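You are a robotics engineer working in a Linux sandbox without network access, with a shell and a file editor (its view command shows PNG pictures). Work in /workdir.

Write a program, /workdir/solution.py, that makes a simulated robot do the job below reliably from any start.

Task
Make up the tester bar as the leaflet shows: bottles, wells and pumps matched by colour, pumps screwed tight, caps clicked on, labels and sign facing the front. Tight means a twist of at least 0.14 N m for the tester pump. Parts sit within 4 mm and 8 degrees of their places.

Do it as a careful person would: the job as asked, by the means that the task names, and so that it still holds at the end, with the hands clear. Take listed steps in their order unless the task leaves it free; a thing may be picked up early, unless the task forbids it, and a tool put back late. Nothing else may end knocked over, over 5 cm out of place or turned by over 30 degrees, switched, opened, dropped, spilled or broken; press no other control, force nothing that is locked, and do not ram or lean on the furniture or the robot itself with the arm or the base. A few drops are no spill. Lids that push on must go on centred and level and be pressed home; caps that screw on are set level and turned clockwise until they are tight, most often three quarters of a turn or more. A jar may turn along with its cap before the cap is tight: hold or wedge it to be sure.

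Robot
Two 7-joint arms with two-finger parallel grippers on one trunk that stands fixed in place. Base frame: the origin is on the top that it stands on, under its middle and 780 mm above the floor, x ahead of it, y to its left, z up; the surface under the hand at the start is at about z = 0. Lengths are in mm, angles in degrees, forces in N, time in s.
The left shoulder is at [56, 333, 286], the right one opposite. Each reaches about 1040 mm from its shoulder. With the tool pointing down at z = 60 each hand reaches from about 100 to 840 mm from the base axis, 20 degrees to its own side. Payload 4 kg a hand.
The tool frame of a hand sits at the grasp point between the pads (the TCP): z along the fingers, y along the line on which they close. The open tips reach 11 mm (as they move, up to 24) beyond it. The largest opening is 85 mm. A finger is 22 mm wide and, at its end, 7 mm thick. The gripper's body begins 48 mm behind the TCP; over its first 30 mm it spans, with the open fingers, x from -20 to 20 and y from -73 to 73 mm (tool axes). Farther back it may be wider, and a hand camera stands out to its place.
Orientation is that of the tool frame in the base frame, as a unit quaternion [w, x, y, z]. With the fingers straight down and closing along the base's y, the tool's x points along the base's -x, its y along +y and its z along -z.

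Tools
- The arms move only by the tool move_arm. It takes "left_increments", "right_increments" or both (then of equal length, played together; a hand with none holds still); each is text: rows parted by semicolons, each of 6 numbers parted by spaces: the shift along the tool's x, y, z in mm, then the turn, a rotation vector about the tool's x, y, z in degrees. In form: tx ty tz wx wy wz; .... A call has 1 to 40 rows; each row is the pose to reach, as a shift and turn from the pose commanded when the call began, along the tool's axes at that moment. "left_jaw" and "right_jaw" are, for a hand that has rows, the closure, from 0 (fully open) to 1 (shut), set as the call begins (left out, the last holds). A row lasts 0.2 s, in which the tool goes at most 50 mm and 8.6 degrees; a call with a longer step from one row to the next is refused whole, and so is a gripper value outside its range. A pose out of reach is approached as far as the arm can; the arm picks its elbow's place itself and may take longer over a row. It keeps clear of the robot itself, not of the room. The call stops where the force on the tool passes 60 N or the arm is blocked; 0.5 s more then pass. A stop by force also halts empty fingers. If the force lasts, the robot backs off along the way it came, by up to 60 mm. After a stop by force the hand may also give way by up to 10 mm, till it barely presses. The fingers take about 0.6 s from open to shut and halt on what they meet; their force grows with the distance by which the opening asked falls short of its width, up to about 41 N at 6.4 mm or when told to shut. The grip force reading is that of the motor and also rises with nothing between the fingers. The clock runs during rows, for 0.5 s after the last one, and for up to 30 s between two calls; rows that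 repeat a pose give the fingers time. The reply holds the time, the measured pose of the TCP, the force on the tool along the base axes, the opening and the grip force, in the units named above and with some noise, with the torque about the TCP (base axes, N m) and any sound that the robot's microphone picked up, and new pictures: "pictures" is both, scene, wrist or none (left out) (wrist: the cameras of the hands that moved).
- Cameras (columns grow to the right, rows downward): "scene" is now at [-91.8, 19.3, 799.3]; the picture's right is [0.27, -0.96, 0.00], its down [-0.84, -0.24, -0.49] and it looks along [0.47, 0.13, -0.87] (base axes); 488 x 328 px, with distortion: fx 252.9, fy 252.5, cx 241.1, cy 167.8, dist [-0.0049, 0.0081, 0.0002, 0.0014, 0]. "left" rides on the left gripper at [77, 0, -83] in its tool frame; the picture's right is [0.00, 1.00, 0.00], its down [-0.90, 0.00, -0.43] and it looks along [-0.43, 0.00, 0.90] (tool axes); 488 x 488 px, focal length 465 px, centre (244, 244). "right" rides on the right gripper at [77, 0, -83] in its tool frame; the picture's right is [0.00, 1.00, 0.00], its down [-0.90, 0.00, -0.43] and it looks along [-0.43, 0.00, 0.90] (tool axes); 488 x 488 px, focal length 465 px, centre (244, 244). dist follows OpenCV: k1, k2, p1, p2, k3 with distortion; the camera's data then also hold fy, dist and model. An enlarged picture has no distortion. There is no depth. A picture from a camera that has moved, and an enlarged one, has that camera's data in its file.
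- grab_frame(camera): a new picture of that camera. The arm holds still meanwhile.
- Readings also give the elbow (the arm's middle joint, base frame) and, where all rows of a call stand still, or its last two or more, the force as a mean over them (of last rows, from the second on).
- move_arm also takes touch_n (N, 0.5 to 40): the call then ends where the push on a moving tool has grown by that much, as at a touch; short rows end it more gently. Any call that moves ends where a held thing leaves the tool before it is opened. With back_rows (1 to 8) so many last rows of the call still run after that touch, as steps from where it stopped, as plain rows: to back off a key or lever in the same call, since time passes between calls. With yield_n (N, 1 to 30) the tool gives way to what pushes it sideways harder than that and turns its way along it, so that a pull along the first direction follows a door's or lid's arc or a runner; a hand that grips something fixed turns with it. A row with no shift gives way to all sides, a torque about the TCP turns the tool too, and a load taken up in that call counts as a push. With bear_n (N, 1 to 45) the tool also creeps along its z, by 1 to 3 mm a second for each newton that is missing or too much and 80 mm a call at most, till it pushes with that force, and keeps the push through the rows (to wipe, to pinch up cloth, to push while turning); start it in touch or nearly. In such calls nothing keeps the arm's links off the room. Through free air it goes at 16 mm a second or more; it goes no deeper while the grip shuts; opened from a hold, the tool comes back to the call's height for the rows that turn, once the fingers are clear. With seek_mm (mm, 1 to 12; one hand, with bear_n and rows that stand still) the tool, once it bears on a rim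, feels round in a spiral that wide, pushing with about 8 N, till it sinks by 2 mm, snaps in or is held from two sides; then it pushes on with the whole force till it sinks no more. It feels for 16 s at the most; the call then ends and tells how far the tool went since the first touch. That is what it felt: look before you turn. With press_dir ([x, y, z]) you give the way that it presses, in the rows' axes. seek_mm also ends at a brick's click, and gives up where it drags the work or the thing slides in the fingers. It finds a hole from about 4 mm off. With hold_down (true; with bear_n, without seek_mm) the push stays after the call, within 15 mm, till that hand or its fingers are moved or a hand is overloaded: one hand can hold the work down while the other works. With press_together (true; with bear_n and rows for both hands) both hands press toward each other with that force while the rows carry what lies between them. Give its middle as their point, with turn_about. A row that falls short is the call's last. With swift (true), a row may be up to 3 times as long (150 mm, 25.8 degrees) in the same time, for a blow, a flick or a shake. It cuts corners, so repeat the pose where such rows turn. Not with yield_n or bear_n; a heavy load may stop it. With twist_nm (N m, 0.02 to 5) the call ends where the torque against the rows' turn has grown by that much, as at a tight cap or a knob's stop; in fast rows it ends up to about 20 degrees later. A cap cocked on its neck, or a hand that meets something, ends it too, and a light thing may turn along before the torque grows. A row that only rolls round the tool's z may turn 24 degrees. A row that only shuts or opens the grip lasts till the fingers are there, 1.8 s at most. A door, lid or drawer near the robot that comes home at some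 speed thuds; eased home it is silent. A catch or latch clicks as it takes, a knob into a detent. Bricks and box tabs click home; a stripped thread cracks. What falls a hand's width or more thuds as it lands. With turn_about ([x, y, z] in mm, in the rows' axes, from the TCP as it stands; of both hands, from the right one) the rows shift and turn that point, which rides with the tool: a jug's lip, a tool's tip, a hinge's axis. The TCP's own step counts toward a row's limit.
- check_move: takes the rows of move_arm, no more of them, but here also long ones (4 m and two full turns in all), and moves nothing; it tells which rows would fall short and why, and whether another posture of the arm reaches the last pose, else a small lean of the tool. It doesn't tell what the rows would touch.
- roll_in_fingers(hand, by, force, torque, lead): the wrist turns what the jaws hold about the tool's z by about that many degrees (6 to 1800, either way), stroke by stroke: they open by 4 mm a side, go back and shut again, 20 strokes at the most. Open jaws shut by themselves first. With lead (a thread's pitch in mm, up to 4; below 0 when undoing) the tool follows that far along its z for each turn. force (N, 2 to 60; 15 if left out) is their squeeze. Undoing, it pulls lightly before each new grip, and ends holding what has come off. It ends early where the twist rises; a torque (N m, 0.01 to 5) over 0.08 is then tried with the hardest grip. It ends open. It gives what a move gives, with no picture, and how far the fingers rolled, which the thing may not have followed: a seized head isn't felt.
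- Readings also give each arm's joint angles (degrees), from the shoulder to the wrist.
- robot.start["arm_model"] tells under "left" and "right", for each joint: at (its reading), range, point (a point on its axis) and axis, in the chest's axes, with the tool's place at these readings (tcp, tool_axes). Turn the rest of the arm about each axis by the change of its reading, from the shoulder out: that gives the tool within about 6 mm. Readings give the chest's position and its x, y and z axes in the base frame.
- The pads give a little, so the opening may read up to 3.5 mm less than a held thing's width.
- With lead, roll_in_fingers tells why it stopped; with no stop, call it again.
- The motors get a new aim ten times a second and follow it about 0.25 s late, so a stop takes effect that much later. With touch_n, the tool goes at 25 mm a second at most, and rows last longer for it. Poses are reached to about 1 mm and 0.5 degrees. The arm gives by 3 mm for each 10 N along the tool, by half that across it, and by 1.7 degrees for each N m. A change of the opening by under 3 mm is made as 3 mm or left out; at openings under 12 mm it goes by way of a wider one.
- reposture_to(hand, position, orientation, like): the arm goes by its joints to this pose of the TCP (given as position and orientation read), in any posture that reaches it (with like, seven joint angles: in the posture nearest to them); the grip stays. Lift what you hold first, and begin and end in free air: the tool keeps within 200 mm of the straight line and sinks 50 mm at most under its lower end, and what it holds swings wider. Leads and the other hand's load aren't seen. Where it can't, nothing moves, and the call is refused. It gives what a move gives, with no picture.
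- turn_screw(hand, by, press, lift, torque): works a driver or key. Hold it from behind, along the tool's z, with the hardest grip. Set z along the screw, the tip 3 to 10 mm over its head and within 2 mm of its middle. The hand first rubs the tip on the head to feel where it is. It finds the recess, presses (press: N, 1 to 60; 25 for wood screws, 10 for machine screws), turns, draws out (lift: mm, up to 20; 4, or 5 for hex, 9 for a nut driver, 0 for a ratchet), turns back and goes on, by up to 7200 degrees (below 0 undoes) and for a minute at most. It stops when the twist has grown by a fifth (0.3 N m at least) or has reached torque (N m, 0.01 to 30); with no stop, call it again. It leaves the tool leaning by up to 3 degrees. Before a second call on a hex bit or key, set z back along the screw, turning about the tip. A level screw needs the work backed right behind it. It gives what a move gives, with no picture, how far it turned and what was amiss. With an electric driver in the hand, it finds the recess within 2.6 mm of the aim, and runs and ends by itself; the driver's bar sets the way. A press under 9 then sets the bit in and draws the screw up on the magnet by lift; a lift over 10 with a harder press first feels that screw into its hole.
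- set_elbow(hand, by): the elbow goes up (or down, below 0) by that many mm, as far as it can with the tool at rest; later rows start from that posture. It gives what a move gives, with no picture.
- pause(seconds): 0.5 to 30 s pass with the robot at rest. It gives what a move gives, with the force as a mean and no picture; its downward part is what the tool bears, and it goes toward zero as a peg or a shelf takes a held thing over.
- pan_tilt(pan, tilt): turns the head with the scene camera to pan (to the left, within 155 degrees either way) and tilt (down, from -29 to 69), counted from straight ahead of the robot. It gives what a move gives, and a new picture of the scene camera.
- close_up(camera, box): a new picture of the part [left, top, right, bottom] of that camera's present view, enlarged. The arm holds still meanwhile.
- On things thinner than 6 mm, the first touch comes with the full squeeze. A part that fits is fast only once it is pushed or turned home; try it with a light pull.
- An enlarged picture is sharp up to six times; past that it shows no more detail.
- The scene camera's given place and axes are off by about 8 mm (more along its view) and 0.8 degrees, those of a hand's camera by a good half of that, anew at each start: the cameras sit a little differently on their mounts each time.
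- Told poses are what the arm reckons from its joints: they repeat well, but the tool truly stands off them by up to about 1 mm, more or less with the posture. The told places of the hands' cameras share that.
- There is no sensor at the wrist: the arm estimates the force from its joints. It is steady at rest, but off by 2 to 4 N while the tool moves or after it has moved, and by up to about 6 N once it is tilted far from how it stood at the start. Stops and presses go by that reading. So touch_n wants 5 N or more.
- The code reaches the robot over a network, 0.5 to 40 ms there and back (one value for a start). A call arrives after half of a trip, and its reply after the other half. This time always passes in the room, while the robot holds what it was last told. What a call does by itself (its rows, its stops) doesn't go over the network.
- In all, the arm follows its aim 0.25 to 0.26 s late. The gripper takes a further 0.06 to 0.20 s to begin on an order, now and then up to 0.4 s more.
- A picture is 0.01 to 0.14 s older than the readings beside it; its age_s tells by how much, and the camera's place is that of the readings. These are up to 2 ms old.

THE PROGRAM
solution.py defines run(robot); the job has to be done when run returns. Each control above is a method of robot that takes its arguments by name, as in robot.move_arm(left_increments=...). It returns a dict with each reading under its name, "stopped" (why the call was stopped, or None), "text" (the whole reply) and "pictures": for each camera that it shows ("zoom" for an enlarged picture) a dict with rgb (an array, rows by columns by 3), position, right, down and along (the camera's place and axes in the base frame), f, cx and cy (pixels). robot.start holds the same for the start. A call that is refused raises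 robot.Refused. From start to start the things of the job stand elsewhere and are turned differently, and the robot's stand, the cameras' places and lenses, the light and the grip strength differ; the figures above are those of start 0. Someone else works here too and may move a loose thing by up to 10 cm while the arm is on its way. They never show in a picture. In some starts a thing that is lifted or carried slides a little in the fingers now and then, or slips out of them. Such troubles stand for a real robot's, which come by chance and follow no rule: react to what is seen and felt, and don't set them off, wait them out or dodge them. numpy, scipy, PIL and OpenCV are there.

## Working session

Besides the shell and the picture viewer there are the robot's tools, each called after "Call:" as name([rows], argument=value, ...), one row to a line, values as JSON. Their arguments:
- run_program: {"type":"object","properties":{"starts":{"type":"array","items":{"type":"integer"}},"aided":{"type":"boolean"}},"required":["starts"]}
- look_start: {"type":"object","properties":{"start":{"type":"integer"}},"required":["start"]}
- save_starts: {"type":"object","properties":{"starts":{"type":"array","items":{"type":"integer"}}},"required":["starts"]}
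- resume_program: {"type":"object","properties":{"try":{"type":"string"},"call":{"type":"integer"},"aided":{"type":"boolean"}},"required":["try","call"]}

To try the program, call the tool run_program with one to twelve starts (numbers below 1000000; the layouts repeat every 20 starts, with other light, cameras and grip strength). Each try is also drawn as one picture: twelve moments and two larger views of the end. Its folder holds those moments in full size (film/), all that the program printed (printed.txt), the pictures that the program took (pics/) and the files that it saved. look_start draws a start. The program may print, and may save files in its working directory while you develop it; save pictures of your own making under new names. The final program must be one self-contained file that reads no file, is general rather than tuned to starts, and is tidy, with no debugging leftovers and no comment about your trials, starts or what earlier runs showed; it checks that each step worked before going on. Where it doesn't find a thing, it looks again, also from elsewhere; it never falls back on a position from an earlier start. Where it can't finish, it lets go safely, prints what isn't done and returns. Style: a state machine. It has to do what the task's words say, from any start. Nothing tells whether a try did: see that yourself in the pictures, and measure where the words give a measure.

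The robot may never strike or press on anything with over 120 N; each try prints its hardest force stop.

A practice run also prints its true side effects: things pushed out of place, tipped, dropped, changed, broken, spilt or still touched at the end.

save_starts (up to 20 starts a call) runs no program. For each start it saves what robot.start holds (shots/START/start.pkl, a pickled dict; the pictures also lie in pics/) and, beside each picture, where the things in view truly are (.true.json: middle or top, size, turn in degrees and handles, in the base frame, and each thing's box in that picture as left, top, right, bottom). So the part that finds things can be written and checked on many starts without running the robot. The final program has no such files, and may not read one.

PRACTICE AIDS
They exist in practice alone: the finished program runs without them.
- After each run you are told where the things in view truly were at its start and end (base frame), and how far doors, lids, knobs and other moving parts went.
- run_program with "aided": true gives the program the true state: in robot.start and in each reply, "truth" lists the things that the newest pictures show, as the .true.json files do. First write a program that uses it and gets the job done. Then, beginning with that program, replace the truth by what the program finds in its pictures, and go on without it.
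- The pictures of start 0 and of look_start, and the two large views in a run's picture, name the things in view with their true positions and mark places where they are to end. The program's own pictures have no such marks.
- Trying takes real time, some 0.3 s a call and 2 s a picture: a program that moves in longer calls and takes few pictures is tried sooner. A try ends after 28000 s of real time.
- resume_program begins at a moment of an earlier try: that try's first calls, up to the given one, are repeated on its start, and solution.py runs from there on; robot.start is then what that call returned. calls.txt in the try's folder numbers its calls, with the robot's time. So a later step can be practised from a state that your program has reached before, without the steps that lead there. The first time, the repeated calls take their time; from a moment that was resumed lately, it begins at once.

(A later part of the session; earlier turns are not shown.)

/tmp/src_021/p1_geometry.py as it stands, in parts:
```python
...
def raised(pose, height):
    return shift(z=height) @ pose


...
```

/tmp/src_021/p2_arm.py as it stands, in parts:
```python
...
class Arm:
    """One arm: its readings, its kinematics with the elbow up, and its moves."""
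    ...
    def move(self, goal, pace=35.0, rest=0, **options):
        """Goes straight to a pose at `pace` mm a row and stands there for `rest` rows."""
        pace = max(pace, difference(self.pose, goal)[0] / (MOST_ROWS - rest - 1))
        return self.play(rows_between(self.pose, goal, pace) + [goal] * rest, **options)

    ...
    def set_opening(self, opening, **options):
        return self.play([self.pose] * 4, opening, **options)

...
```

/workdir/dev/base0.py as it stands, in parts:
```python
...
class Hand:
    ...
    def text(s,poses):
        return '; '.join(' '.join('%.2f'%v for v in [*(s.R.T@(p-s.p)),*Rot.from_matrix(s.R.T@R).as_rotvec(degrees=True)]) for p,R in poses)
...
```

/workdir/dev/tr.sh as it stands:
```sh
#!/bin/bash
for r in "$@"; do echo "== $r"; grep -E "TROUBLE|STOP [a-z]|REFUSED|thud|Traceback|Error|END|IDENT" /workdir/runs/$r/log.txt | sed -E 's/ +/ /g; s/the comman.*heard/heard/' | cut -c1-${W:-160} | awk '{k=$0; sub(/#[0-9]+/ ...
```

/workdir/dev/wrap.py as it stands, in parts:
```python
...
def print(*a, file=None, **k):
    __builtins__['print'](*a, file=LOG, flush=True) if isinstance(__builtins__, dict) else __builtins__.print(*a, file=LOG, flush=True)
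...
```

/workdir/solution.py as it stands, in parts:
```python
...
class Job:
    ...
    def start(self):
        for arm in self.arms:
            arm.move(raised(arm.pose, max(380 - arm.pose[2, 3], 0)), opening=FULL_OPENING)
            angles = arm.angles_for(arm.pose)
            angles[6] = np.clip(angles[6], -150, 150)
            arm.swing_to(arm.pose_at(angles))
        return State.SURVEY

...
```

Call:
run_program(starts=[22,23,25,26,40,74,68,56], aided=true)

```text
start 22: the program ran to its end; ended at 1653 s after 1012 calls; force stops 0; side effects: none; picture: runs/028_start22/film.png
truly, at the start (base frame, mm): tester bottle middle [335.0, 565.0, 66.0], turned -82.0 degrees; tester bottle middle [413.0, 560.0, 66.0], turned -104.0 degrees; tester bottle middle [340.0, 475.0, 66.0], turned -70.0 degrees; tester bottle middle [415.0, 472.0, 66.0], turned -96.0 degrees; tester sign middle [245.0, 525.0, 29.0], turned -90.0 degrees; tester pump middle [440.0, -221.0, 79.0], turned -90.0 degrees; dust cap middle [220.0, -231.0, 21.0], turned 121.0 degrees; tester pump middle [370.0, -221.0, 79.0], turned -90.0 degrees; dust cap middle [234.0, -297.0, 21.0], turned -61.0 degrees; tester pump middle [440.0, -291.0, 79.0], turned -90.0 degrees; dust cap middle [281.0, -218.0, 25.0], turned 180.0 degrees; tester pump middle [370.0, -291.0, 79.0], turned -90.0 degrees; dust cap middle [281.0, -290.0, 25.0], turned 180.0 degrees; conditioner bottle middle [577.0, 359.0, 161.0], turned -90.0 degrees; conditioner bottle middle [577.0, 285.0, 161.0], turned -90.0 degrees; conditioner bottle middle [577.0, 442.0, 161.0], turned -95.0 degrees
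truly, at the end (base frame, mm): tester bottle middle [261.0, 337.0, 82.0], turned -91.0 degrees; tester bottle middle [260.0, 258.0, 82.0], turned -93.0 degrees; tester bottle middle [260.0, 180.0, 82.0], turned -93.0 degrees; tester bottle middle [260.0, 103.0, 82.0], turned -92.0 degrees; tester sign middle [205.0, 219.0, 45.0], turned -90.0 degrees; tester pump middle [261.0, 337.0, 107.0], turned 120.0 degrees; dust cap middle [260.0, 103.0, 160.0], turned -140.0 degrees; tester pump middle [260.0, 258.0, 107.0], turned -115.0 degrees; dust cap middle [260.0, 180.0, 160.0], turned -98.0 degrees; tester pump middle [260.0, 180.0, 107.0], turned -115.0 degrees; dust cap middle [261.0, 337.0, 160.0], turned 106.0 degrees; tester pump middle [260.0, 103.0, 107.0], turned -108.0 degrees; dust cap middle [260.0, 258.0, 160.0], turned 95.0 degrees; hair towel middle [72.0, 828.0, 29.0], its own corners [[171.0, 885.0, 3.0], [51.0, 802.0, 5.0], [-33.0, 891.0, 3.0], [194.0, 818.0, 9.0]], 19% lying open; lab beaker middle [395.0, 675.0, 48.0], turned 180.0 degrees; block of goods-in forms middle [265.0, -510.0, 5.0], turned -90.0 degrees
truly, parts that move: flip lid turns from 0 (shut) to 165 (open) degrees: -0 at the start, -0 to -0 on the way, -0 at the end; flip lid turns from 0 (shut) to 165 (open) degrees: -0 at the start, -0 to -0 on the way, -0 at the end; flip lid turns from 0 (shut) to 165 (open) degrees: -0 at the start, -0 to -0 on the way, -0 at the end; flip lid turns from 0 (shut) to 165 (open) degrees: -0 at the start, -0 to -0 on the way, -0 at the end; print key slides from 0 (shut) to 4 (open) mm: -0 at the start, -0 to -0 on the way, -0 at the end; kitchen scale tare button slides from 0 (shut) to 2 (open) mm: -0 at the start, -0 to -0 on the way, -0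 at the end; price checker switch slides from 0 (shut) to 14 (open) mm: 0 at the start, 0 to 0 on the way, 0 at the end; roll cover turns from 0 (shut) to 110 (open) degrees: -0 at the start, -0 to -0 on the way, -0 at the end

start 23: the program ran to its end; ended at 1586 s after 1034 calls; force stops 0; side effects: none; picture: runs/028_start23/film.png
truly, at the start (base frame, mm): tester bottle middle [335.0, 615.0, 66.0], turned -82.0 degrees; tester bottle middle [413.0, 610.0, 66.0], turned -104.0 degrees; tester bottle middle [340.0, 525.0, 66.0], turned -70.0 degrees; tester bottle middle [403.0, 537.0, 66.0], turned 176.0 degrees; tester sign middle [245.0, 575.0, 29.0], turned -90.0 degrees; tester pump middle [440.0, -171.0, 79.0], turned -90.0 degrees; dust cap middle [209.0, -158.0, 21.0], turned 36.0 degrees; tester pump middle [370.0, -171.0, 79.0], turned -90.0 degrees; dust cap middle [217.0, -240.0, 25.0], turned 180.0 degrees; tester pump middle [440.0, -241.0, 79.0], turned -90.0 degrees; dust cap middle [281.0, -151.0, 21.0], turned 61.0 degrees; tester pump middle [370.0, -241.0, 79.0], turned -90.0 degrees; dust cap middle [281.0, -240.0, 25.0], turned 180.0 degrees; conditioner bottle middle [584.0, 417.0, 161.0], turned -90.0 degrees; conditioner bottle middle [588.0, 501.0, 161.0], turned -102.0 degrees; flip lid middle [655.0, 65.0, 265.0], turned to -0.0 degrees (shut 0.0, open 165.0)
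truly, at the end (base frame, mm): tester bottle middle [260.0, 386.0, 82.0], turned -92.0 degrees; tester bottle middle [260.0, 309.0, 82.0], turned -93.0 degrees; tester bottle middle [260.0, 231.0, 82.0], turned -92.0 degrees; tester bottle middle [260.0, 153.0, 82.0], turned -93.0 degrees; tester sign middle [205.0, 271.0, 45.0], turned -90.0 degrees; tester pump middle [260.0, 386.0, 107.0], turned 88.0 degrees; dust cap middle [260.0, 231.0, 160.0], turned -79.0 degrees; tester pump middle [260.0, 309.0, 107.0], turned 87.0 degrees; dust cap middle [260.0, 386.0, 160.0], turned -47.0 degrees; tester pump middle [260.0, 231.0, 107.0], turned -133.0 degrees; dust cap middle [260.0, 153.0, 160.0], turned -115.0 degrees; tester pump middle [260.0, 153.0, 107.0], turned 150.0 degrees; dust cap middle [260.0, 309.0, 160.0], turned -120.0 degrees; hair towel middle [72.0, 878.0, 29.0], its own corners [[171.0, 935.0, 3.0], [51.0, 852.0, 5.0], [-33.0, 941.0, 3.0], [194.0, 868.0, 9.0]], 19% lying open; lab beaker middle [395.0, 725.0, 48.0], turned 180.0 degrees
truly, parts that move: flip lid turns from 0 (shut) to 165 (open) degrees: -0 at the start, -0 to -0 on the way, -0 at the end; flip lid turns from 0 (shut) to 165 (open) degrees: -0 at the start, -0 to -0 on the way, -0 at the end; flip lid turns from 0 (shut) to 165 (open) degrees: -0 at the start, -0 to -0 on the way, -0 at the end; flip lid turns from 0 (shut) to 165 (open) degrees: -0 at the start, -0 to -0 on the way, -0 at the end; price checker switch slides from 0 (shut) to 14 (open) mm: 0 at the start, 0 to 0 on the way, 0 at the end; ticket printer switch slides from 0 (shut) to 14 (open) mm: 0 at the start, 0 to 0 on the way, 0 at the end; print key slides from 0 (shut) to 4 (open) mm: -0 at the start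, -0 to -0 on the way, -0 at the end; kitchen scale tare button slides from 0 (shut) to 2 (open) mm: -0 at the start, -0 to -0 on the way, -0 at the end

start 25: the program ran to its end; ended at 1729 s after 1043 calls; force stops 0; side effects: none; picture: runs/028_start25/film.png
truly, at the start (base frame, mm): tester bottle middle [353.0, 633.0, 66.0], turned -117.0 degrees; tester bottle middle [421.0, 620.0, 66.0], turned 74.0 degrees; tester bottle middle [340.0, 525.0, 66.0], turned -70.0 degrees; tester bottle middle [421.0, 542.0, 66.0], turned 139.0 degrees; tester sign middle [245.0, 575.0, 29.0], turned -90.0 degrees; tester pump middle [440.0, -171.0, 79.0], turned -90.0 degrees; dust cap middle [206.0, -168.0, 21.0], turned 16.0 degrees; tester pump middle [370.0, -171.0, 79.0], turned -90.0 degrees; dust cap middle [217.0, -240.0, 25.0], turned 180.0 degrees; tester pump middle [440.0, -241.0, 79.0], turned -90.0 degrees; dust cap middle [281.0, -168.0, 25.0], turned 180.0 degrees; tester pump middle [370.0, -241.0, 79.0], turned -90.0 degrees; dust cap middle [281.0, -240.0, 25.0], turned 180.0 degrees; conditioner bottle middle [577.0, 507.0, 161.0], turned -90.0 degrees; conditioner bottle middle [592.0, 424.0, 161.0], turned -84.0 degrees; conditioner bottle middle [578.0, 587.0, 161.0], turned -92.0 degrees
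truly, at the end (base frame, mm): tester bottle middle [260.0, 387.0, 82.0], turned 87.0 degrees; tester bottle middle [260.0, 308.0, 82.0], turned -90.0 degrees; tester bottle middle [260.0, 231.0, 82.0], turned -92.0 degrees; tester bottle middle [260.0, 153.0, 82.0], turned -91.0 degrees; tester sign middle [205.0, 271.0, 45.0], turned -90.0 degrees; tester pump middle [260.0, 387.0, 107.0], turned 127.0 degrees; dust cap middle [260.0, 153.0, 160.0], turned -120.0 degrees; tester pump middle [260.0, 308.0, 107.0], turned -148.0 degrees; dust cap middle [260.0, 387.0, 160.0], turned -50.0 degrees; tester pump middle [260.0, 231.0, 107.0], turned -154.0 degrees; dust cap middle [260.0, 308.0, 160.0], turned -155.0 degrees; tester pump middle [260.0, 153.0, 107.0], turned 150.0 degrees; dust cap middle [260.0, 231.0, 160.0], turned -15.0 degrees; hair towel middle [72.0, 878.0, 29.0], its own corners [[171.0, 935.0, 3.0], [51.0, 852.0, 5.0], [-33.0, 941.0, 3.0], [194.0, 868.0, 9.0]], 19% lying open; lab beaker middle [395.0, 725.0, 48.0], turned 180.0 degrees
truly, parts that move: flip lid turns from 0 (shut) to 165 (open) degrees: -0 at the start, -0 to -0 on the way, -0 at the end; flip lid turns from 0 (shut) to 165 (open) degrees: -0 at the start, -0 to -0 on the way, -0 at the end; flip lid turns from 0 (shut) to 165 (open) degrees: -0 at the start, -0 to -0 on the way, -0 at the end; flip lid turns from 0 (shut) to 165 (open) degrees: -0 at the start, -0 to -0 on the way, -0 at the end; print key slides from 0 (shut) to 4 (open) mm: -0 at the start, -0 to -0 on the way, -0 at the end; kitchen scale tare button slides from 0 (shut) to 2 (open) mm: -0 at the start, -0 to -0 on the way, -0 at the end; price checker switch slides from 0 (shut) to 14 (open) mm: 0 at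 the start, 0 to 0 on the way, 0 at the end; roll cover turns from 0 (shut) to 110 (open) degrees: -0 at the start, -0 to -0 on the way, -0 at the end

start 26: the program ran to its end; ended at 1728 s after 1097 calls; force stops 0; side effects: none; picture: runs/028_start26/film.png
truly, at the start (base frame, mm): tester bottle middle [335.0, 615.0, 66.0], turned -82.0 degrees; tester bottle middle [413.0, 610.0, 66.0], turned -104.0 degrees; tester bottle middle [331.0, 531.0, 66.0], turned 112.0 degrees; tester bottle middle [415.0, 522.0, 66.0], turned -96.0 degrees; tester sign middle [245.0, 575.0, 29.0], turned -90.0 degrees; tester pump middle [440.0, -171.0, 79.0], turned -90.0 degrees; dust cap middle [217.0, -168.0, 25.0], turned 180.0 degrees; tester pump middle [370.0, -171.0, 79.0], turned -90.0 degrees; dust cap middle [217.0, -240.0, 25.0], turned 180.0 degrees; tester pump middle [440.0, -241.0, 79.0], turned -90.0 degrees; dust cap middle [269.0, -172.0, 21.0], turned -78.0 degrees; tester pump middle [370.0, -241.0, 79.0], turned -90.0 degrees; dust cap middle [281.0, -240.0, 25.0], turned 180.0 degrees; conditioner bottle middle [577.0, 409.0, 161.0], turned -90.0 degrees; conditioner bottle middle [575.0, 143.0, 161.0], turned -90.0 degrees; flip lid middle [655.0, 65.0, 265.0], turned to -0.0 degrees (shut 0.0, open 165.0)
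truly, at the end (base frame, mm): tester bottle middle [261.0, 387.0, 82.0], turned -92.0 degrees; tester bottle middle [260.0, 309.0, 82.0], turned -93.0 degrees; tester bottle middle [260.0, 231.0, 82.0], turned -93.0 degrees; tester bottle middle [260.0, 153.0, 82.0], turned -93.0 degrees; tester sign middle [206.0, 270.0, 45.0], turned -90.0 degrees; tester pump middle [261.0, 387.0, 107.0], turned 113.0 degrees; dust cap middle [261.0, 387.0, 160.0], turned -52.0 degrees; tester pump middle [260.0, 309.0, 107.0], turned -141.0 degrees; dust cap middle [260.0, 309.0, 160.0], turned 155.0 degrees; tester pump middle [260.0, 231.0, 107.0], turned -135.0 degrees; dust cap middle [260.0, 153.0, 160.0], turned -153.0 degrees; tester pump middle [260.0, 153.0, 107.0], turned 145.0 degrees; dust cap middle [260.0, 231.0, 160.0], turned 163.0 degrees; hair towel middle [72.0, 878.0, 29.0], its own corners [[171.0, 935.0, 3.0], [51.0, 852.0, 5.0], [-33.0, 941.0, 3.0], [194.0, 868.0, 9.0]], 19% lying open; lab beaker middle [395.0, 725.0, 48.0], turned 180.0 degrees
truly, parts that move: flip lid turns from 0 (shut) to 165 (open) degrees: -0 at the start, -0 to -0 on the way, -0 at the end; flip lid turns from 0 (shut) to 165 (open) degrees: -0 at the start, -0 to -0 on the way, -0 at the end; flip lid turns from 0 (shut) to 165 (open) degrees: -0 at the start, -0 to -0 on the way, -0 at the end; flip lid turns from 0 (shut) to 165 (open) degrees: -0 at the start, -0 to -0 on the way, -0 at the end; price checker switch slides from 0 (shut) to 14 (open) mm: 0 at the start, 0 to 0 on the way, 0 at the end; ticket printer switch slides from 0 (shut) to 14 (open) mm: 0 at the start, 0 to 0 on the way, 0 at the end; print key slides from 0 (shut) to 4 (open) mm: -0 at the start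, -0 to -0 on the way, -0 at the end; kitchen scale tare button slides from 0 (shut) to 2 (open) mm: -0 at the start, -0 to -0 on the way, -0 at the end

start 40: the program ran to its end; ended at 2314 s after 1532 calls; force stops 0; side effects: none; picture: runs/028_start40/film.png
truly, at the start (base frame, mm): tester bottle middle [335.0, 615.0, 66.0], turned -82.0 degrees; tester bottle middle [413.0, 610.0, 66.0], turned -104.0 degrees; tester bottle middle [340.0, 525.0, 66.0], turned -70.0 degrees; tester bottle middle [415.0, 522.0, 66.0], turned -96.0 degrees; tester sign middle [245.0, 575.0, 29.0], turned -90.0 degrees; tester pump middle [440.0, -171.0, 79.0], turned -90.0 degrees; dust cap middle [217.0, -168.0, 25.0], turned 180.0 degrees; tester pump middle [370.0, -171.0, 79.0], turned -90.0 degrees; dust cap middle [217.0, -240.0, 25.0], turned 180.0 degrees; tester pump middle [440.0, -241.0, 79.0], turned -90.0 degrees; dust cap middle [281.0, -168.0, 25.0], turned 180.0 degrees; tester pump middle [370.0, -241.0, 79.0], turned -90.0 degrees; dust cap middle [281.0, -240.0, 25.0], turned 180.0 degrees; lab beaker middle [395.0, 725.0, 48.0], turned 180.0 degrees; flip lid middle [655.0, 65.0, 265.0], turned to -0.0 degrees (shut 0.0, open 165.0); conditioner bottle middle [581.0, 158.0, 161.0], turned -89.0 degrees
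truly, at the end (base frame, mm): tester bottle middle [260.0, 387.0, 82.0], turned -93.0 degrees; tester bottle middle [260.0, 309.0, 82.0], turned -93.0 degrees; tester bottle middle [260.0, 231.0, 82.0], turned -92.0 degrees; tester bottle middle [260.0, 153.0, 82.0], turned -92.0 degrees; tester sign middle [205.0, 270.0, 45.0], turned -90.0 degrees; tester pump middle [260.0, 387.0, 107.0], turned -132.0 degrees; dust cap middle [260.0, 387.0, 160.0], turned -140.0 degrees; tester pump middle [260.0, 309.0, 107.0], turned -174.0 degrees; dust cap middle [260.0, 231.0, 160.0], turned -139.0 degrees; tester pump middle [260.0, 231.0, 107.0], turned 146.0 degrees; dust cap middle [260.0, 309.0, 160.0], turned 100.0 degrees; tester pump middle [260.0, 153.0, 107.0], turned 96.0 degrees; dust cap middle [260.0, 153.0, 160.0], turned -105.0 degrees; hair towel middle [72.0, 878.0, 29.0], its own corners [[171.0, 935.0, 3.0], [51.0, 852.0, 5.0], [-33.0, 941.0, 3.0], [194.0, 868.0, 9.0]], 19% lying open; lab beaker middle [395.0, 725.0, 48.0], turned 180.0 degrees
truly, parts that move: flip lid turns from 0 (shut) to 165 (open) degrees: -0 at the start, -0 to -0 on the way, -0 at the end; flip lid turns from 0 (shut) to 165 (open) degrees: -0 at the start, -0 to -0 on the way, -0 at the end; flip lid turns from 0 (shut) to 165 (open) degrees: -0 at the start, -0 to -0 on the way, -0 at the end; flip lid turns from 0 (shut) to 165 (open) degrees: -0 at the start, -0 to -0 on the way, -0 at the end; ticket printer switch slides from 0 (shut) to 14 (open) mm: 0 at the start, 0 to 0 on the way, 0 at the end; print key slides from 0 (shut) to 4 (open) mm: -0 at the start, -0 to -0 on the way, -0 at the end; kitchen scale tare button slides from 0 (shut) to 2 (open) mm: -0 at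 the start, -0 to -0 on the way, -0 at the end; roll cover turns from 0 (shut) to 110 (open) degrees: -0 at the start, -0 to -0 on the way, -0 at the end

start 74: the program ran to its end; ended at 2381 s after 1497 calls; force stops 0; side effects: none; picture: runs/028_start74/film.png
truly, at the start (base frame, mm): tester bottle middle [363.0, 560.0, 66.0], turned -104.0 degrees; tester bottle middle [290.0, 475.0, 66.0], turned -70.0 degrees; tester bottle middle [365.0, 472.0, 66.0], turned -96.0 degrees; tester sign middle [195.0, 525.0, 29.0], turned -90.0 degrees; tester pump middle [390.0, -221.0, 79.0], turned -90.0 degrees; dust cap middle [167.0, -218.0, 25.0], turned 180.0 degrees; tester pump middle [320.0, -221.0, 79.0], turned -90.0 degrees; dust cap middle [167.0, -290.0, 25.0], turned 180.0 degrees; tester pump middle [390.0, -291.0, 79.0], turned -90.0 degrees; dust cap middle [231.0, -218.0, 25.0], turned 180.0 degrees; tester pump middle [320.0, -291.0, 79.0], turned -90.0 degrees; dust cap middle [221.0, -278.0, 21.0], turned -89.0 degrees; conditioner bottle middle [523.0, 362.0, 161.0], turned -90.0 degrees; conditioner bottle middle [527.0, 285.0, 161.0], turned -90.0 degrees; conditioner bottle middle [542.0, 447.0, 161.0], turned -87.0 degrees; conditioner bottle middle [605.0, 359.0, 161.0], turned -92.0 degrees
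truly, at the end (base frame, mm): tester bottle middle [210.0, 337.0, 82.0], turned -92.0 degrees; tester bottle middle [210.0, 259.0, 82.0], turned -93.0 degrees; tester bottle middle [210.0, 181.0, 82.0], turned -93.0 degrees; tester bottle middle [210.0, 103.0, 82.0], turned -92.0 degrees; tester sign middle [155.0, 221.0, 45.0], turned -90.0 degrees; tester pump middle [210.0, 337.0, 107.0], turned -53.0 degrees; dust cap middle [210.0, 337.0, 160.0], turned 40.0 degrees; tester pump middle [210.0, 259.0, 107.0], turned -126.0 degrees; dust cap middle [210.0, 181.0, 160.0], turned 62.0 degrees; tester pump middle [210.0, 181.0, 107.0], turned -111.0 degrees; dust cap middle [210.0, 259.0, 160.0], turned 6.0 degrees; tester pump middle [210.0, 103.0, 107.0], turned 156.0 degrees; dust cap middle [289.0, -240.0, 21.0], turned 15.0 degrees; lab beaker middle [345.0, 675.0, 48.0], turned -180.0 degrees; hair towel middle [22.0, 828.0, 29.0], its own corners [[120.0, 885.0, 3.0], [1.0, 802.0, 5.0], [-83.0, 891.0, 3.0], [144.0, 818.0, 9.0]], 19% lying open; block of goods-in forms middle [215.0, -510.0, 5.0], turned -90.0 degrees
truly, parts that move: flip lid turns from 0 (shut) to 165 (open) degrees: -0 at the start, -0 to -0 on the way, -0 at the end; flip lid turns from 0 (shut) to 165 (open) degrees: -0 at the start, -0 to -0 on the way, -0 at the end; flip lid turns from 0 (shut) to 165 (open) degrees: -0 at the start, -0 to -0 on the way, -0 at the end; flip lid turns from 0 (shut) to 165 (open) degrees: -0 at the start, -0 to -0 on the way, -0 at the end; price checker switch slides from 0 (shut) to 14 (open) mm: 0 at the start, 0 to 0 on the way, 0 at the end; ticket printer switch slides from 0 (shut) to 14 (open) mm: 0 at the start, 0 to 0 on the way, 0 at the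 end; kitchen scale tare button slides from 0 (shut) to 2 (open) mm: -0 at the start, -0 to -0 on the way, -0 at the end; print key slides from 0 (shut) to 4 (open) mm: -0 at the start, -0 to -0 on the way, -0 at the end

start 68: the program ran to its end; ended at 2005 s after 1218 calls; force stops 0; side effects: none; picture: runs/028_start68/film.png
truly, at the start (base frame, mm): tester bottle middle [272.0, 605.0, 66.0], turned -171.0 degrees; tester bottle middle [381.0, 607.0, 66.0], turned 21.0 degrees; tester bottle middle [290.0, 525.0, 66.0], turned -70.0 degrees; tester bottle middle [365.0, 522.0, 66.0], turned -96.0 degrees; tester pump middle [390.0, -171.0, 79.0], turned -90.0 degrees; dust cap middle [167.0, -168.0, 25.0], turned 180.0 degrees; tester pump middle [320.0, -171.0, 79.0], turned -90.0 degrees; dust cap middle [167.0, -240.0, 25.0], turned 180.0 degrees; tester pump middle [390.0, -241.0, 79.0], turned -90.0 degrees; dust cap middle [231.0, -168.0, 25.0], turned 180.0 degrees; tester pump middle [320.0, -241.0, 79.0], turned -90.0 degrees; dust cap middle [246.0, -247.0, 21.0], turned -148.0 degrees; conditioner bottle middle [537.0, 492.0, 161.0], turned -95.0 degrees; conditioner bottle middle [539.0, 412.0, 161.0], turned -92.0 degrees; conditioner bottle middle [531.0, 584.0, 161.0], turned -94.0 degrees; conditioner bottle middle [527.0, 335.0, 161.0], turned -90.0 degrees
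truly, at the end (base frame, mm): tester bottle middle [210.0, 387.0, 82.0], turned -93.0 degrees; tester bottle middle [210.0, 310.0, 82.0], turned -93.0 degrees; tester bottle middle [210.0, 231.0, 82.0], turned -92.0 degrees; tester bottle middle [210.0, 153.0, 82.0], turned -94.0 degrees; tester sign middle [155.0, 271.0, 45.0], turned -90.0 degrees; tester pump middle [210.0, 387.0, 107.0], turned -133.0 degrees; dust cap middle [210.0, 387.0, 160.0], turned 61.0 degrees; tester pump middle [210.0, 310.0, 107.0], turned 29.0 degrees; dust cap middle [210.0, 310.0, 160.0], turned 103.0 degrees; tester pump middle [210.0, 231.0, 107.0], turned -73.0 degrees; dust cap middle [210.0, 231.0, 160.0], turned -19.0 degrees; tester pump middle [210.0, 153.0, 107.0], turned 126.0 degrees; dust cap middle [314.0, -217.0, 21.0], turned 93.0 degrees; lab beaker middle [345.0, 725.0, 48.0], turned 180.0 degrees; hair towel middle [22.0, 878.0, 29.0], its own corners [[121.0, 935.0, 3.0], [1.0, 852.0, 5.0], [-83.0, 941.0, 3.0], [144.0, 868.0, 9.0]], 19% lying open; print key middle [475.0, -598.0, 101.0], slid to -0.0 (shut 0.0, open 4.0)
truly, parts that move: flip lid turns from 0 (shut) to 165 (open) degrees: -0 at the start, -0 to -0 on the way, -0 at the end; flip lid turns from 0 (shut) to 165 (open) degrees: -0 at the start, -0 to -0 on the way, -0 at the end; flip lid turns from 0 (shut) to 165 (open) degrees: -0 at the start, -0 to -0 on the way, -0 at the end; roll cover turns from 0 (shut) to 110 (open) degrees: -0 at the start, -0 to -0 on the way, -0 at the end; kitchen scale tare button slides from 0 (shut) to 2 (open) mm: -0 at the start, -0 to -0 on the way, -0 at the end; flip lid turns from 0 (shut) to 165 (open) degrees: -0 at the start, -0 to -0 on the way,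 -0 at the end; flip lid turns from 0 (shut) to 165 (open) degrees: -0 at the start, -0 to -0 on the way, -0 at the end; price checker switch slides from 0 (shut) to 14 (open) mm: 0 at the start, 0 to 0 on the way, 0 at the end

start 56: the program ran to its end; ended at 2070 s after 1285 calls; force stops 0; side effects: none; picture: runs/028_start56/film.png
truly, at the start (base frame, mm): tester bottle middle [335.0, 615.0, 66.0], turned -82.0 degrees; tester bottle middle [413.0, 610.0, 66.0], turned -104.0 degrees; tester bottle middle [340.0, 525.0, 66.0], turned -70.0 degrees; tester bottle middle [415.0, 522.0, 66.0], turned -96.0 degrees; tester sign middle [245.0, 575.0, 29.0], turned -90.0 degrees; tester pump middle [440.0, -171.0, 79.0], turned -90.0 degrees; dust cap middle [217.0, -168.0, 25.0], turned 180.0 degrees; tester pump middle [370.0, -171.0, 79.0], turned -90.0 degrees; dust cap middle [217.0, -240.0, 25.0], turned 180.0 degrees; tester pump middle [440.0, -241.0, 79.0], turned -90.0 degrees; dust cap middle [281.0, -168.0, 25.0], turned 180.0 degrees; tester pump middle [370.0, -241.0, 79.0], turned -90.0 degrees; dust cap middle [281.0, -240.0, 25.0], turned 180.0 degrees; conditioner bottle middle [577.0, 154.0, 161.0], turned -88.0 degrees; flip lid middle [655.0, 65.0, 265.0], turned to -0.0 degrees (shut 0.0, open 165.0); flip lid middle [655.0, -107.0, 270.0], turned to -0.0 degrees (shut 0.0, open 165.0)
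truly, at the end (base frame, mm): tester bottle middle [261.0, 387.0, 82.0], turned -92.0 degrees; tester bottle middle [260.0, 309.0, 82.0], turned -93.0 degrees; tester bottle middle [259.0, 231.0, 82.0], turned -90.0 degrees; tester bottle middle [260.0, 152.0, 82.0], turned -93.0 degrees; tester sign middle [205.0, 271.0, 45.0], turned -90.0 degrees; tester pump middle [261.0, 387.0, 107.0], turned 107.0 degrees; dust cap middle [261.0, 387.0, 160.0], turned -134.0 degrees; tester pump middle [260.0, 309.0, 107.0], turned 78.0 degrees; dust cap middle [260.0, 309.0, 160.0], turned 118.0 degrees; tester pump middle [259.0, 231.0, 107.0], turned -130.0 degrees; dust cap middle [259.0, 231.0, 160.0], turned -155.0 degrees; tester pump middle [260.0, 152.0, 107.0], turned 148.0 degrees; dust cap middle [260.0, 152.0, 160.0], turned 115.0 degrees; hair towel middle [72.0, 878.0, 29.0], its own corners [[171.0, 935.0, 3.0], [51.0, 852.0, 5.0], [-33.0, 941.0, 3.0], [194.0, 868.0, 9.0]], 19% lying open; lab beaker middle [395.0, 725.0, 48.0], turned 180.0 degrees
truly, parts that move: flip lid turns from 0 (shut) to 165 (open) degrees: -0 at the start, -0 to -0 on the way, -0 at the end; flip lid turns from 0 (shut) to 165 (open) degrees: -0 at the start, -0 to -0 on the way, -0 at the end; flip lid turns from 0 (shut) to 165 (open) degrees: -0 at the start, -0 to -0 on the way, -0 at the end; price checker switch slides from 0 (shut) to 14 (open) mm: 0 at the start, 0 to 0 on the way, 0 at the end; flip lid turns from 0 (shut) to 165 (open) degrees: -0 at the start, -0 to -0 on the way, -0 at the end; ticket printer switch slides from 0 (shut) to 14 (open) mm: 0 at the start, 0 to 0 on the way, 0 at the end; print key slides from 0 (shut) to 4 (open) mm: -0 at the start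, -0 to -0 on the way, -0 at the end; kitchen scale tare button slides from 0 (shut) to 2 (open) mm: -0 at the start, -0 to -0 on the way, -0 at the end
```

```bash
cd /workdir; dev/tr.sh 028_start22 028_start23 028_start25 028_start26 028_start40 028_start74 028_start68 028_start56 2>&1 | cut -c1-170 | sed -E 's/the commanded pose.*//' | head -120; head -40 runs/028_start25/log.txt | grep -E "print_ev|PICK|bottle \[" | cut -c1-200
```

```text
== 028_start22
END calls 1012 pics 107 t=1653 []
== 028_start23
END calls 1034 pics 105 t=1586 []
== 028_start25
END calls 1043 pics 97 t=1729 []
== 028_start26
 #343 move_arm STOP stopped in row 4 (left hand): the held thing left the tool; the comman L [371.6, -172.1, 231.0] R [169.8, -710.3, 379.7]
TROUBLE #343 carry the left arm fell short of its aim (stopped in row 4 (left hand): the held thing left the tool; 
 #367 IDENT orange pump [ 370.8 -171.3 77.4] slant 1 m 0.76 TRUE [([370.0, -170.0, 79.0], 0)]
 #792 move_arm STOP stopped in row 25 (left hand): the held thing left the tool; the comma heard: thud L [261.2, 73.2, 219.2] R [169.8, -710.3, 379.7]
TROUBLE #792 carry the left arm fell short of its aim (stopped in row 25 (left hand): the held thing left the tool; 
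 #814 IDENT blue cap [293.7 57. 21.2] slant 90 m 0.80 TRUE [([293.0, 58.0, 21.0], 91)]
END calls 1097 pics 121 t=1728 []
== 028_start40
 #224 move_arm STOP stopped in row 11 (left hand): the held thing left the tool; the comma L [261.6, 461.2, 169.4] R [170.3, -709.2, 379.8]
TROUBLE #224 carry the left arm fell short of its aim (stopped in row 11 (left hand): the held thing left the tool; 
 #244 IDENT brown bottle [276.2 489.4 66. ] slant 0 m 0.68 TRUE [([277.0, 489.0, 66.0], 0)]
 #345 move_arm STOP stopped in row 16 (right hand): the held thing left the tool; the comm heard: thud L [170.1, 709.8, 380.0] R [312.1, -60.4, 174.4]
TROUBLE #345 carry the right arm fell short of its aim (stopped in row 16 (right hand): the held thing left the tool; 
 #367 IDENT green pump [294.2 -28. 23. ] slant 90 m 0.68 TRUE [([292.0, -27.0, 23.0], 90)]
TROUBLE #643 seat the green pump does not go into its place
 #672 IDENT green pump [243.6 -50.4 23. ] slant 90 m 0.67 TRUE [([242.0, -50.0, 23.0], 90)]
END calls 1532 pics 139 t=2314 []
== 028_start74
TROUBLE #897 pick the fingers did not close well on the blue cap
 #921 IDENT blue cap None TRUE [([289.0, -240.0, 21.0], 90)]
 #959 IDENT blue cap [ 291.7 -238.7 17. ] slant 90 m 0.76 TRUE [([289.0, -240.0, 21.0], 90)]
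 #978 IDENT blue cap None TRUE [([289.0, -240.0, 21.0], 90)]
TROUBLE #1055 choose no cap can be got for its place
 #1071 IDENT blue cap [ 289.4 -239.6 21.2] slant 90 m 0.69 TRUE [([289.0, -240.0, 21.0], 90)]
 #1090 IDENT blue cap None TRUE [([289.0, -240.0, 21.0], 90)]
 #1118 IDENT blue cap [ 292. -238.5 16.5] slant 91 m 0.74 TRUE [([289.0, -240.0, 21.0], 90)]
 #1137 IDENT blue cap None TRUE [([289.0, -240.0, 21.0], 90)]
TROUBLE #1214 choose no cap can be got for its place
 #1230 IDENT blue cap [ 289.4 -239.7 21.2] slant 90 m 0.73 TRUE [([289.0, -240.0, 21.0], 90)]
 #1249 IDENT blue cap None TRUE [([289.0, -240.0, 21.0], 90)]
 #1277 IDENT blue cap [ 292. -238.7 16.4] slant 90 m 0.72 TRUE [([289.0, -240.0, 21.0], 90)]
 #1296 IDENT blue cap None TRUE [([289.0, -240.0, 21.0], 90)]
== 028_start68
TROUBLE #863 pick the fingers did not close well on the blue cap
 #886 IDENT blue cap None TRUE [([314.0, -217.0, 21.0], 90)]
 #904 IDENT blue cap [ 312.8 -217.9 21.2] slant 90 m 0.68 TRUE [([314.0, -217.0, 21.0], 90)]
TROUBLE #910 choose no cap can be got for its place
 #931 IDENT blue cap None TRUE [([314.0, -217.0, 21.0], 90)]
 #988 IDENT blue cap [ 312.1 -217.3 21.2] slant 90 m 0.80 TRUE [([314.0, -217.0, 21.0], 90)]
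TROUBLE #1004 choose no cap can be got for its place
 #1024 IDENT blue cap None TRUE [([314.0, -217.0, 21.0], 90)]
 #1074 IDENT blue cap [ 312.4 -217.3 21.2] slant 90 m 0.76 TRUE [([314.0, -217.0, 21.0], 90)]
TROUBLE #1090 choose no cap can be got for its place
END calls 1218 pics 149 t=2005 ['cap of the green well']
== 028_start56
 #151 move_arm STOP stopped in row 5 (left hand): the held thing left the tool; the comman L [297.0, 506.1, 169.9] R [169.9, -710.2, 380.0]
TROUBLE #151 carry the left arm fell short of its aim (stopped in row 5 (left hand): the held thing left the tool; 
 #175 IDENT yellow bottle [331.3 521.9 66. ] slant 0 m 0.74 TRUE [([331.0, 522.0, 66.0], 0)]
TROUBLE #420 screw the green pump does not get tight
TROUBLE #870 screw the yellow pump does not get tight
TROUBLE #968 pick the fingers did not close well on the blue cap
 #991 IDENT blue cap [ 259.9 -137.8 25. ] slant 0 m 0.84 TRUE [([261.0, -138.0, 25.0], 0)]
END calls 1285 pics 118 t=2070 []
  brown bottle [354.  632.9  66. ] | orange bottle [421.8 619.5  66. ] | yellow bottle [340.3 525.   66. ] | green bottle [421.5 541.6  66. ] | brown pump [ 438.3 -171.5  121. ] | orange pump [ 368.9 
   print_evidence 0.97
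   print_evidence -1.00
   print_evidence 1.00
   print_evidence -1.00
#104 t=202 cpu=22 PICK left green bottle at [421.5 541.5  66. ] slant 0 w32.65 cost 2 lean 0/0 side 138/-90 final well 3
  #130 poke bottle [0. 0.] gap 0.7 lat [-0.9 -0.1] F [-0.3 -0.1  2. ] touch
#142 t=272 cpu=23 PICK left yellow bottle at [339.9 524.9  66. ] slant 0 w32.65 cost 5 lean 0/0 side 111/90 final well 2
  #162 poke bottle [0. 0.] gap 0.1 lat [0.1 0.5] F [ 0.3 -0.7  1.7] touch
#174 t=323 cpu=25 PICK left orange bottle at [420.8 619.8  66. ] slant 0 w32.65 cost 24 lean 22/22 side -109/90 final well 1
  #198 poke bottle [0. 0.] gap 0.4 lat [-0.8 -0.1] F [-1.5 -1.9  2. ] touch
#210 t=391 cpu=26 PICK left brown bottle at [352.6 633.   66. ] slant 0 w32.65 cost 8 lean 8/8 side 60/-90 final well 0
  #233 poke bottle [0. 0.] gap 0.3 lat [-0.8 -0.6] F [-0.2 -0.3  2.3] touch
```

```bash
cd /workdir && grep -nE -B6 -A3 "TROUBLE #897" runs/028_start74/log.txt | cut -c1-200; grep -nE -B6 -A3 "TROUBLE #863" runs/028_start68/log.txt | cut -c1-200; sed -n 885,899p runs/028_start74/calls.txt | cut -c1-200; ls runs/028_start74/pics | awk -F_ '$1>1000 && $1<1120' | grep png | tr '\n' ' '; ls runs/028_start25/pics | awk -F_ '$1>90 && $1<130' | grep png | tr '\n' ' '
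```

```text
172-#873 t=1426 cpu=44 PRESS 
173-   #879 heard: snap
174-  #879 push z 164.0 30 F [-1.8  1.5  3. ] True
175-cap of the yellow well: done
176-#886 t=1449 cpu=46 PICK left blue cap at [ 218.7 -277.2   21.2] slant 90 w34.17 cost 104 lean 0/0 side 1/180 STAGE well 3
177-  #897 closed open 22.3 F [-0.4 -1.8  0.6] [ 0.2  0.2  0.2  0.2  0.  -0.1]
178:TROUBLE #897 pick the fingers did not close well on the blue cap
179-pick: the fingers did not close well on the blue cap
180-#897 t=1469 cpu=46 RECOVER 
181-  #906 bar 0.7 0.78 0.6 0.0
157-   #839 heard: snap
158-  #839 push z 142.5 20 F [ 1.3  1.2 -2.5] True
159-  #844 check blue cap m 0.75 d 1.6 a 160.0
160-cap of the yellow well: done
161-#850 t=1420 cpu=46 PICK left blue cap at [ 244.6 -245.2   21.2] slant 90 w26.69 cost 65 lean 15/15 side -147/-135 STAGE well 3
162-  #863 closed open 21.6 F [ 1.6  0.5 -0.3] [ 0.   0.2  0.3 -0.2 -0.2 -0.4]
163:TROUBLE #863 pick the fingers did not close well on the blue cap
164-pick: the fingers did not close well on the blue cap
165-#863 t=1441 cpu=46 RECOVER 
166-  #872 bar 0.75 0.79 0.5 0.0
885 1449.3 s move_arm
886 1449.3 s grab_frame
887 1456.0 s reposture_to
888 1458.1 s move_arm
889 1459.8 s move_arm
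890 1460.5 s move_arm
891 1460.5 s grab_frame
892 1461.3 s move_arm
893 1464.3 s move_arm
894 1465.4 s move_arm
895 1466.3 s move_arm
896 1467.2 s move_arm
897 1468.9 s move_arm
898 1470.6 s move_arm
899 1472.5 s move_arm
1005_right.png 1010_right.png 1016_right.png 1021_right.png 1027_right.png 1032_right.png 1037_right.png 1041_right.png 1048_right.png 1052_right.png 1057_right.png 1061_right.png 1067_right.png 1072_right.png 1078_right.png 1083_right.png 1096_left.png 1100_left.png 1105_left.png 1109_left.png 1115_left.png 1119_left.png 096_left.png 100_left.png 105_left.png 109_left.png 115_left.png 120_left.png 128_left.png 
```

```bash
cd /workdir && cat > dev/sheet.py <<'EOF'
import sys, glob, re
from PIL import Image, ImageDraw
# sheet.py RUN from to [cols] : pictures by their order in pics/
run, a, b = sys.argv[1], int(sys.argv[2]), int(sys.argv[3]); cols = int(sys.argv[4]) if len(sys.argv) > 4 else 3
fs = sorted((int(f.split('/')[-1].split('_')[0]), f) for f in glob.glob('/workdir/runs/%s/pics/*.png' % run))
fs = [(n, f) for n, f in fs if a <= n <= b]
S = 488 if cols <= 3 else 360
im = Image.new('RGB', (cols * S, ((len(fs) + cols - 1) // cols) * S))
for i, (n, f) in enumerate(fs):
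    p = Image.open(f).convert('RGB').resize((S, S)); ImageDraw.Draw(p).text((4, 4), f.split('/')[-1], fill=(255, 0, 255)); im.paste(p, (i % cols * S, i // cols * S))
im.save('/tmp/sheet.png'); print([n for n, f in fs])
EOF
python dev/sheet.py 028_start74 1000 1045 4; cp /tmp/sheet.png /tmp/s1.png; python dev/sheet.py 028_start25 96 120 3; cp /tmp/sheet.png /tmp/s2.png
```

```text
[1005, 1010, 1016, 1021, 1027, 1032, 1037, 1041]
[96, 100, 105, 109, 115, 120]
```

View /tmp/s1.png

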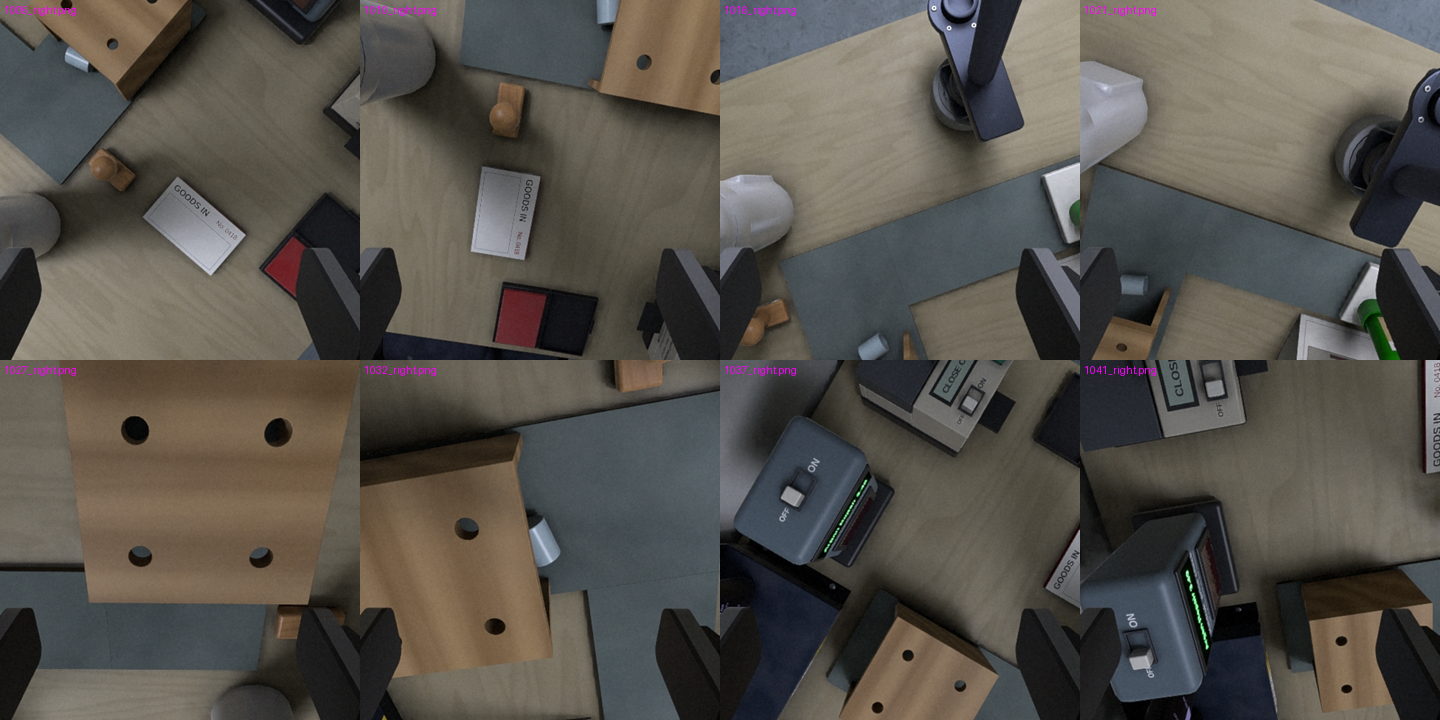

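View /tmp/s2.png

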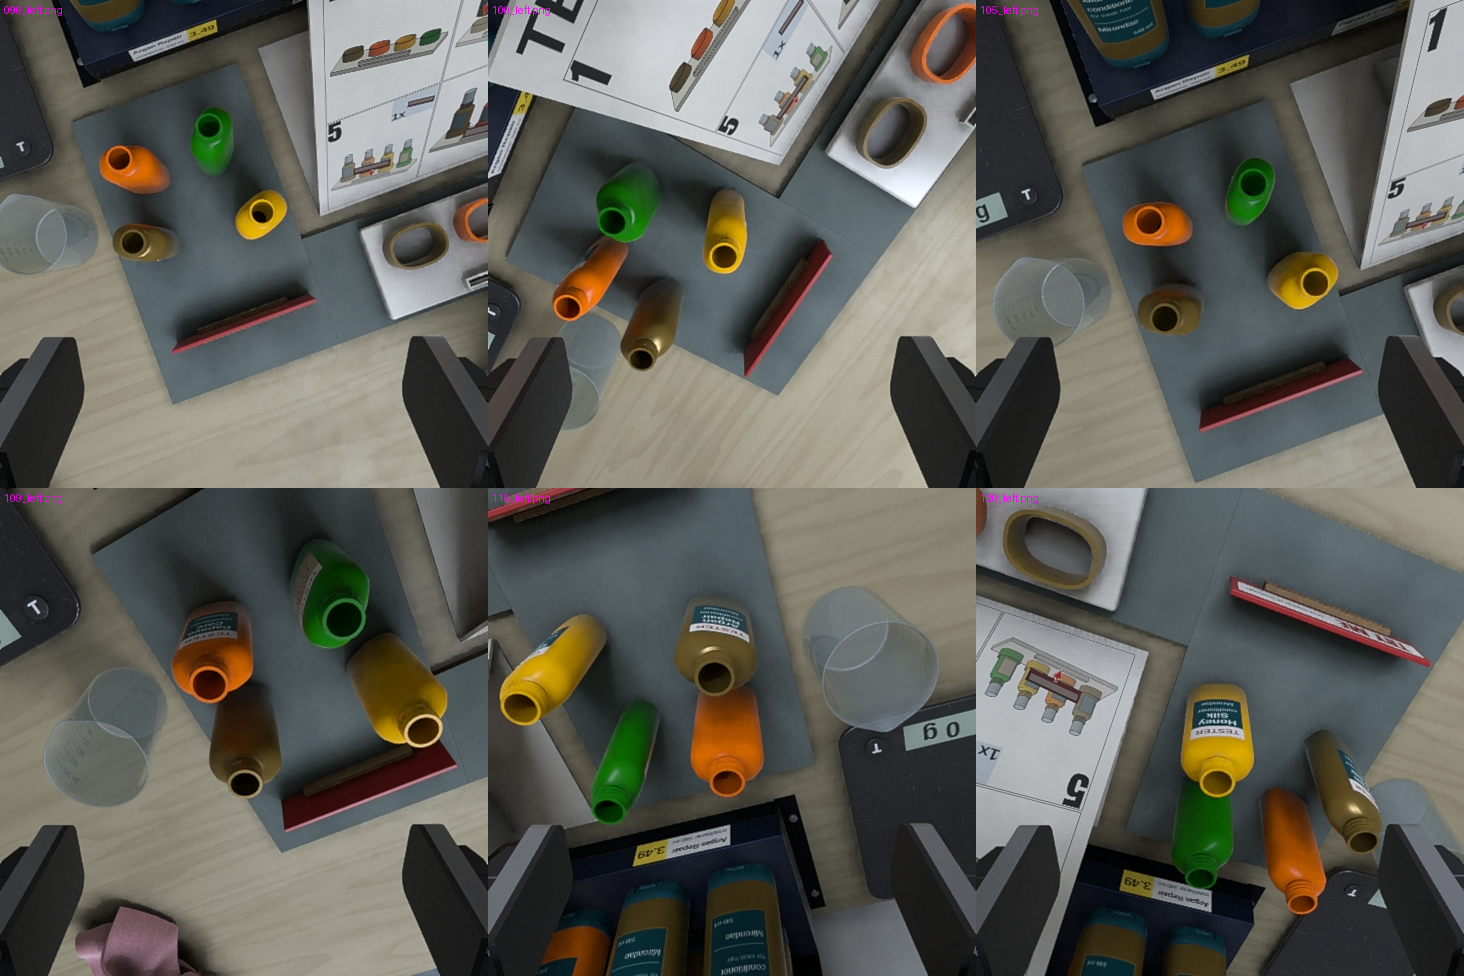

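```bash
cd /workdir && cat src/p1_geometry.py src/p2_arm.py > solution.py && cat >> solution.py <<'EOF'
def run(robot):
    import pickle
    robot.start.setdefault('arm_model', {'left': {'point': [[56, 333, 0]]}, 'right': {'point': [[56, -333, 0]]}})
    robot.start.setdefault('chest position', [0, 0, 285.8])
    arm = Arm(robot, 'left')
    def caps(tag):
        r = robot.grab_frame(camera='left')
        print(tag, r['clock'], arm.pose[:3, 3].round(1), arm.opening, arm.force, [(t['centre'], t.get('tilt')) for t in r['truth'] if t['name'] == 'dust cap'])
    caps('start')
    top = arm.pose
    for h in (10, 25, 35, 45, 50, 55, 60, 65, 69, 75):
        arm.move(raised(top, -h), pace=5, touch_n=7)
        caps(h)
    arm.set_opening(22, yield_n=12); caps('closed')
    robot.pause(seconds=2); caps('later')
    arm.set_opening(60); arm.move(raised(top, 50)); caps('up')
EOF
```

```text
(no output)
```

Call:
resume_program(try="028_start74", call=891, aided=true)

```text
start 74: the program crashed; ended at 1461 s after 1 calls; force stops 0; side effects: none; picture: runs/029_start74/film.png
truly, at the start (base frame, mm): tester bottle middle [363.0, 560.0, 66.0], turned -104.0 degrees; tester bottle middle [290.0, 475.0, 66.0], turned -70.0 degrees; tester bottle middle [365.0, 472.0, 66.0], turned -96.0 degrees; tester sign middle [195.0, 525.0, 29.0], turned -90.0 degrees; tester pump middle [390.0, -221.0, 79.0], turned -90.0 degrees; dust cap middle [167.0, -218.0, 25.0], turned 180.0 degrees; tester pump middle [320.0, -221.0, 79.0], turned -90.0 degrees; dust cap middle [167.0, -290.0, 25.0], turned 180.0 degrees; tester pump middle [390.0, -291.0, 79.0], turned -90.0 degrees; dust cap middle [231.0, -218.0, 25.0], turned 180.0 degrees; tester pump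 middle [320.0, -291.0, 79.0], turned -90.0 degrees; dust cap middle [221.0, -278.0, 21.0], turned -89.0 degrees; conditioner bottle middle [523.0, 362.0, 161.0], turned -90.0 degrees; conditioner bottle middle [527.0, 285.0, 161.0], turned -90.0 degrees; conditioner bottle middle [542.0, 447.0, 161.0], turned -87.0 degrees; conditioner bottle middle [605.0, 359.0, 161.0], turned -92.0 degrees
truly, at the end (base frame, mm): tester bottle middle [210.0, 337.0, 82.0], turned -92.0 degrees; tester bottle middle [210.0, 259.0, 82.0], turned -93.0 degrees; tester bottle middle [210.0, 181.0, 82.0], turned -93.0 degrees; tester bottle middle [210.0, 103.0, 82.0], turned -92.0 degrees; tester sign middle [195.0, 525.0, 29.0], turned -90.0 degrees; dust cap middle [210.0, 181.0, 160.0], turned 62.0 degrees; tester pump middle [210.0, 181.0, 107.0], turned -111.0 degrees; tester pump middle [210.0, 103.0, 107.0], turned 156.0 degrees; dust cap middle [219.0, -278.0, 21.0], turned -179.0 degrees; rubber stamp middle [200.0, -370.0, 39.0], turned -90.0 degrees; block of goods-in forms middle [215.0, -510.0, 5.0], turned -90.0 degrees; price checker middle [562.0, -395.0, 104.0], turned -90.0 degrees; price checker switch middle [560.0, -388.0, 210.0], slid to 0.0 (shut 0.0, open 14.0); kit board middle [295.0, 150.0, 49.0], turned -90.0 degrees; shampoo bottle middle [605.0, -231.0, 160.0], turned -88.0 degrees; shampoo bottle middle [605.0, -157.0, 160.0], turned -92.0 degrees
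truly, parts that move: flip lid turns from 0 (shut) to 165 (open) degrees: -0 at the start, -0 to -0 on the way, -0 at the end; flip lid turns from 0 (shut) to 165 (open) degrees: -0 at the start, -0 to -0 on the way, -0 at the end; flip lid turns from 0 (shut) to 165 (open) degrees: -0 at the start, -0 to -0 on the way, -0 at the end; flip lid turns from 0 (shut) to 165 (open) degrees: -0 at the start, -0 to -0 on the way, -0 at the end; price checker switch slides from 0 (shut) to 14 (open) mm: 0 at the start, 0 to 0 on the way, 0 at the end; ticket printer switch slides from 0 (shut) to 14 (open) mm: 0 at the start, 0 to 0 on the way, 0 at the end
Traceback (most recent call last):
  File "solution.py", line 362, in run
    caps('start')
    ~~~~^^^^^^^^^
  File "solution.py", line 361, in caps
    print(tag, r['clock'], arm.pose[:3, 3].round(1), arm.opening, arm.force, [(t['centre'], t.get('tilt')) for t in r['truth'] if t['name'] == 'dust cap'])
               ~^^^^^^^^^
KeyError: 'clock'
```

```bash
cd /workdir && sed -i "s/print(tag, r\['clock'\], /print(tag, /" solution.py
```

```text
(no output)
```

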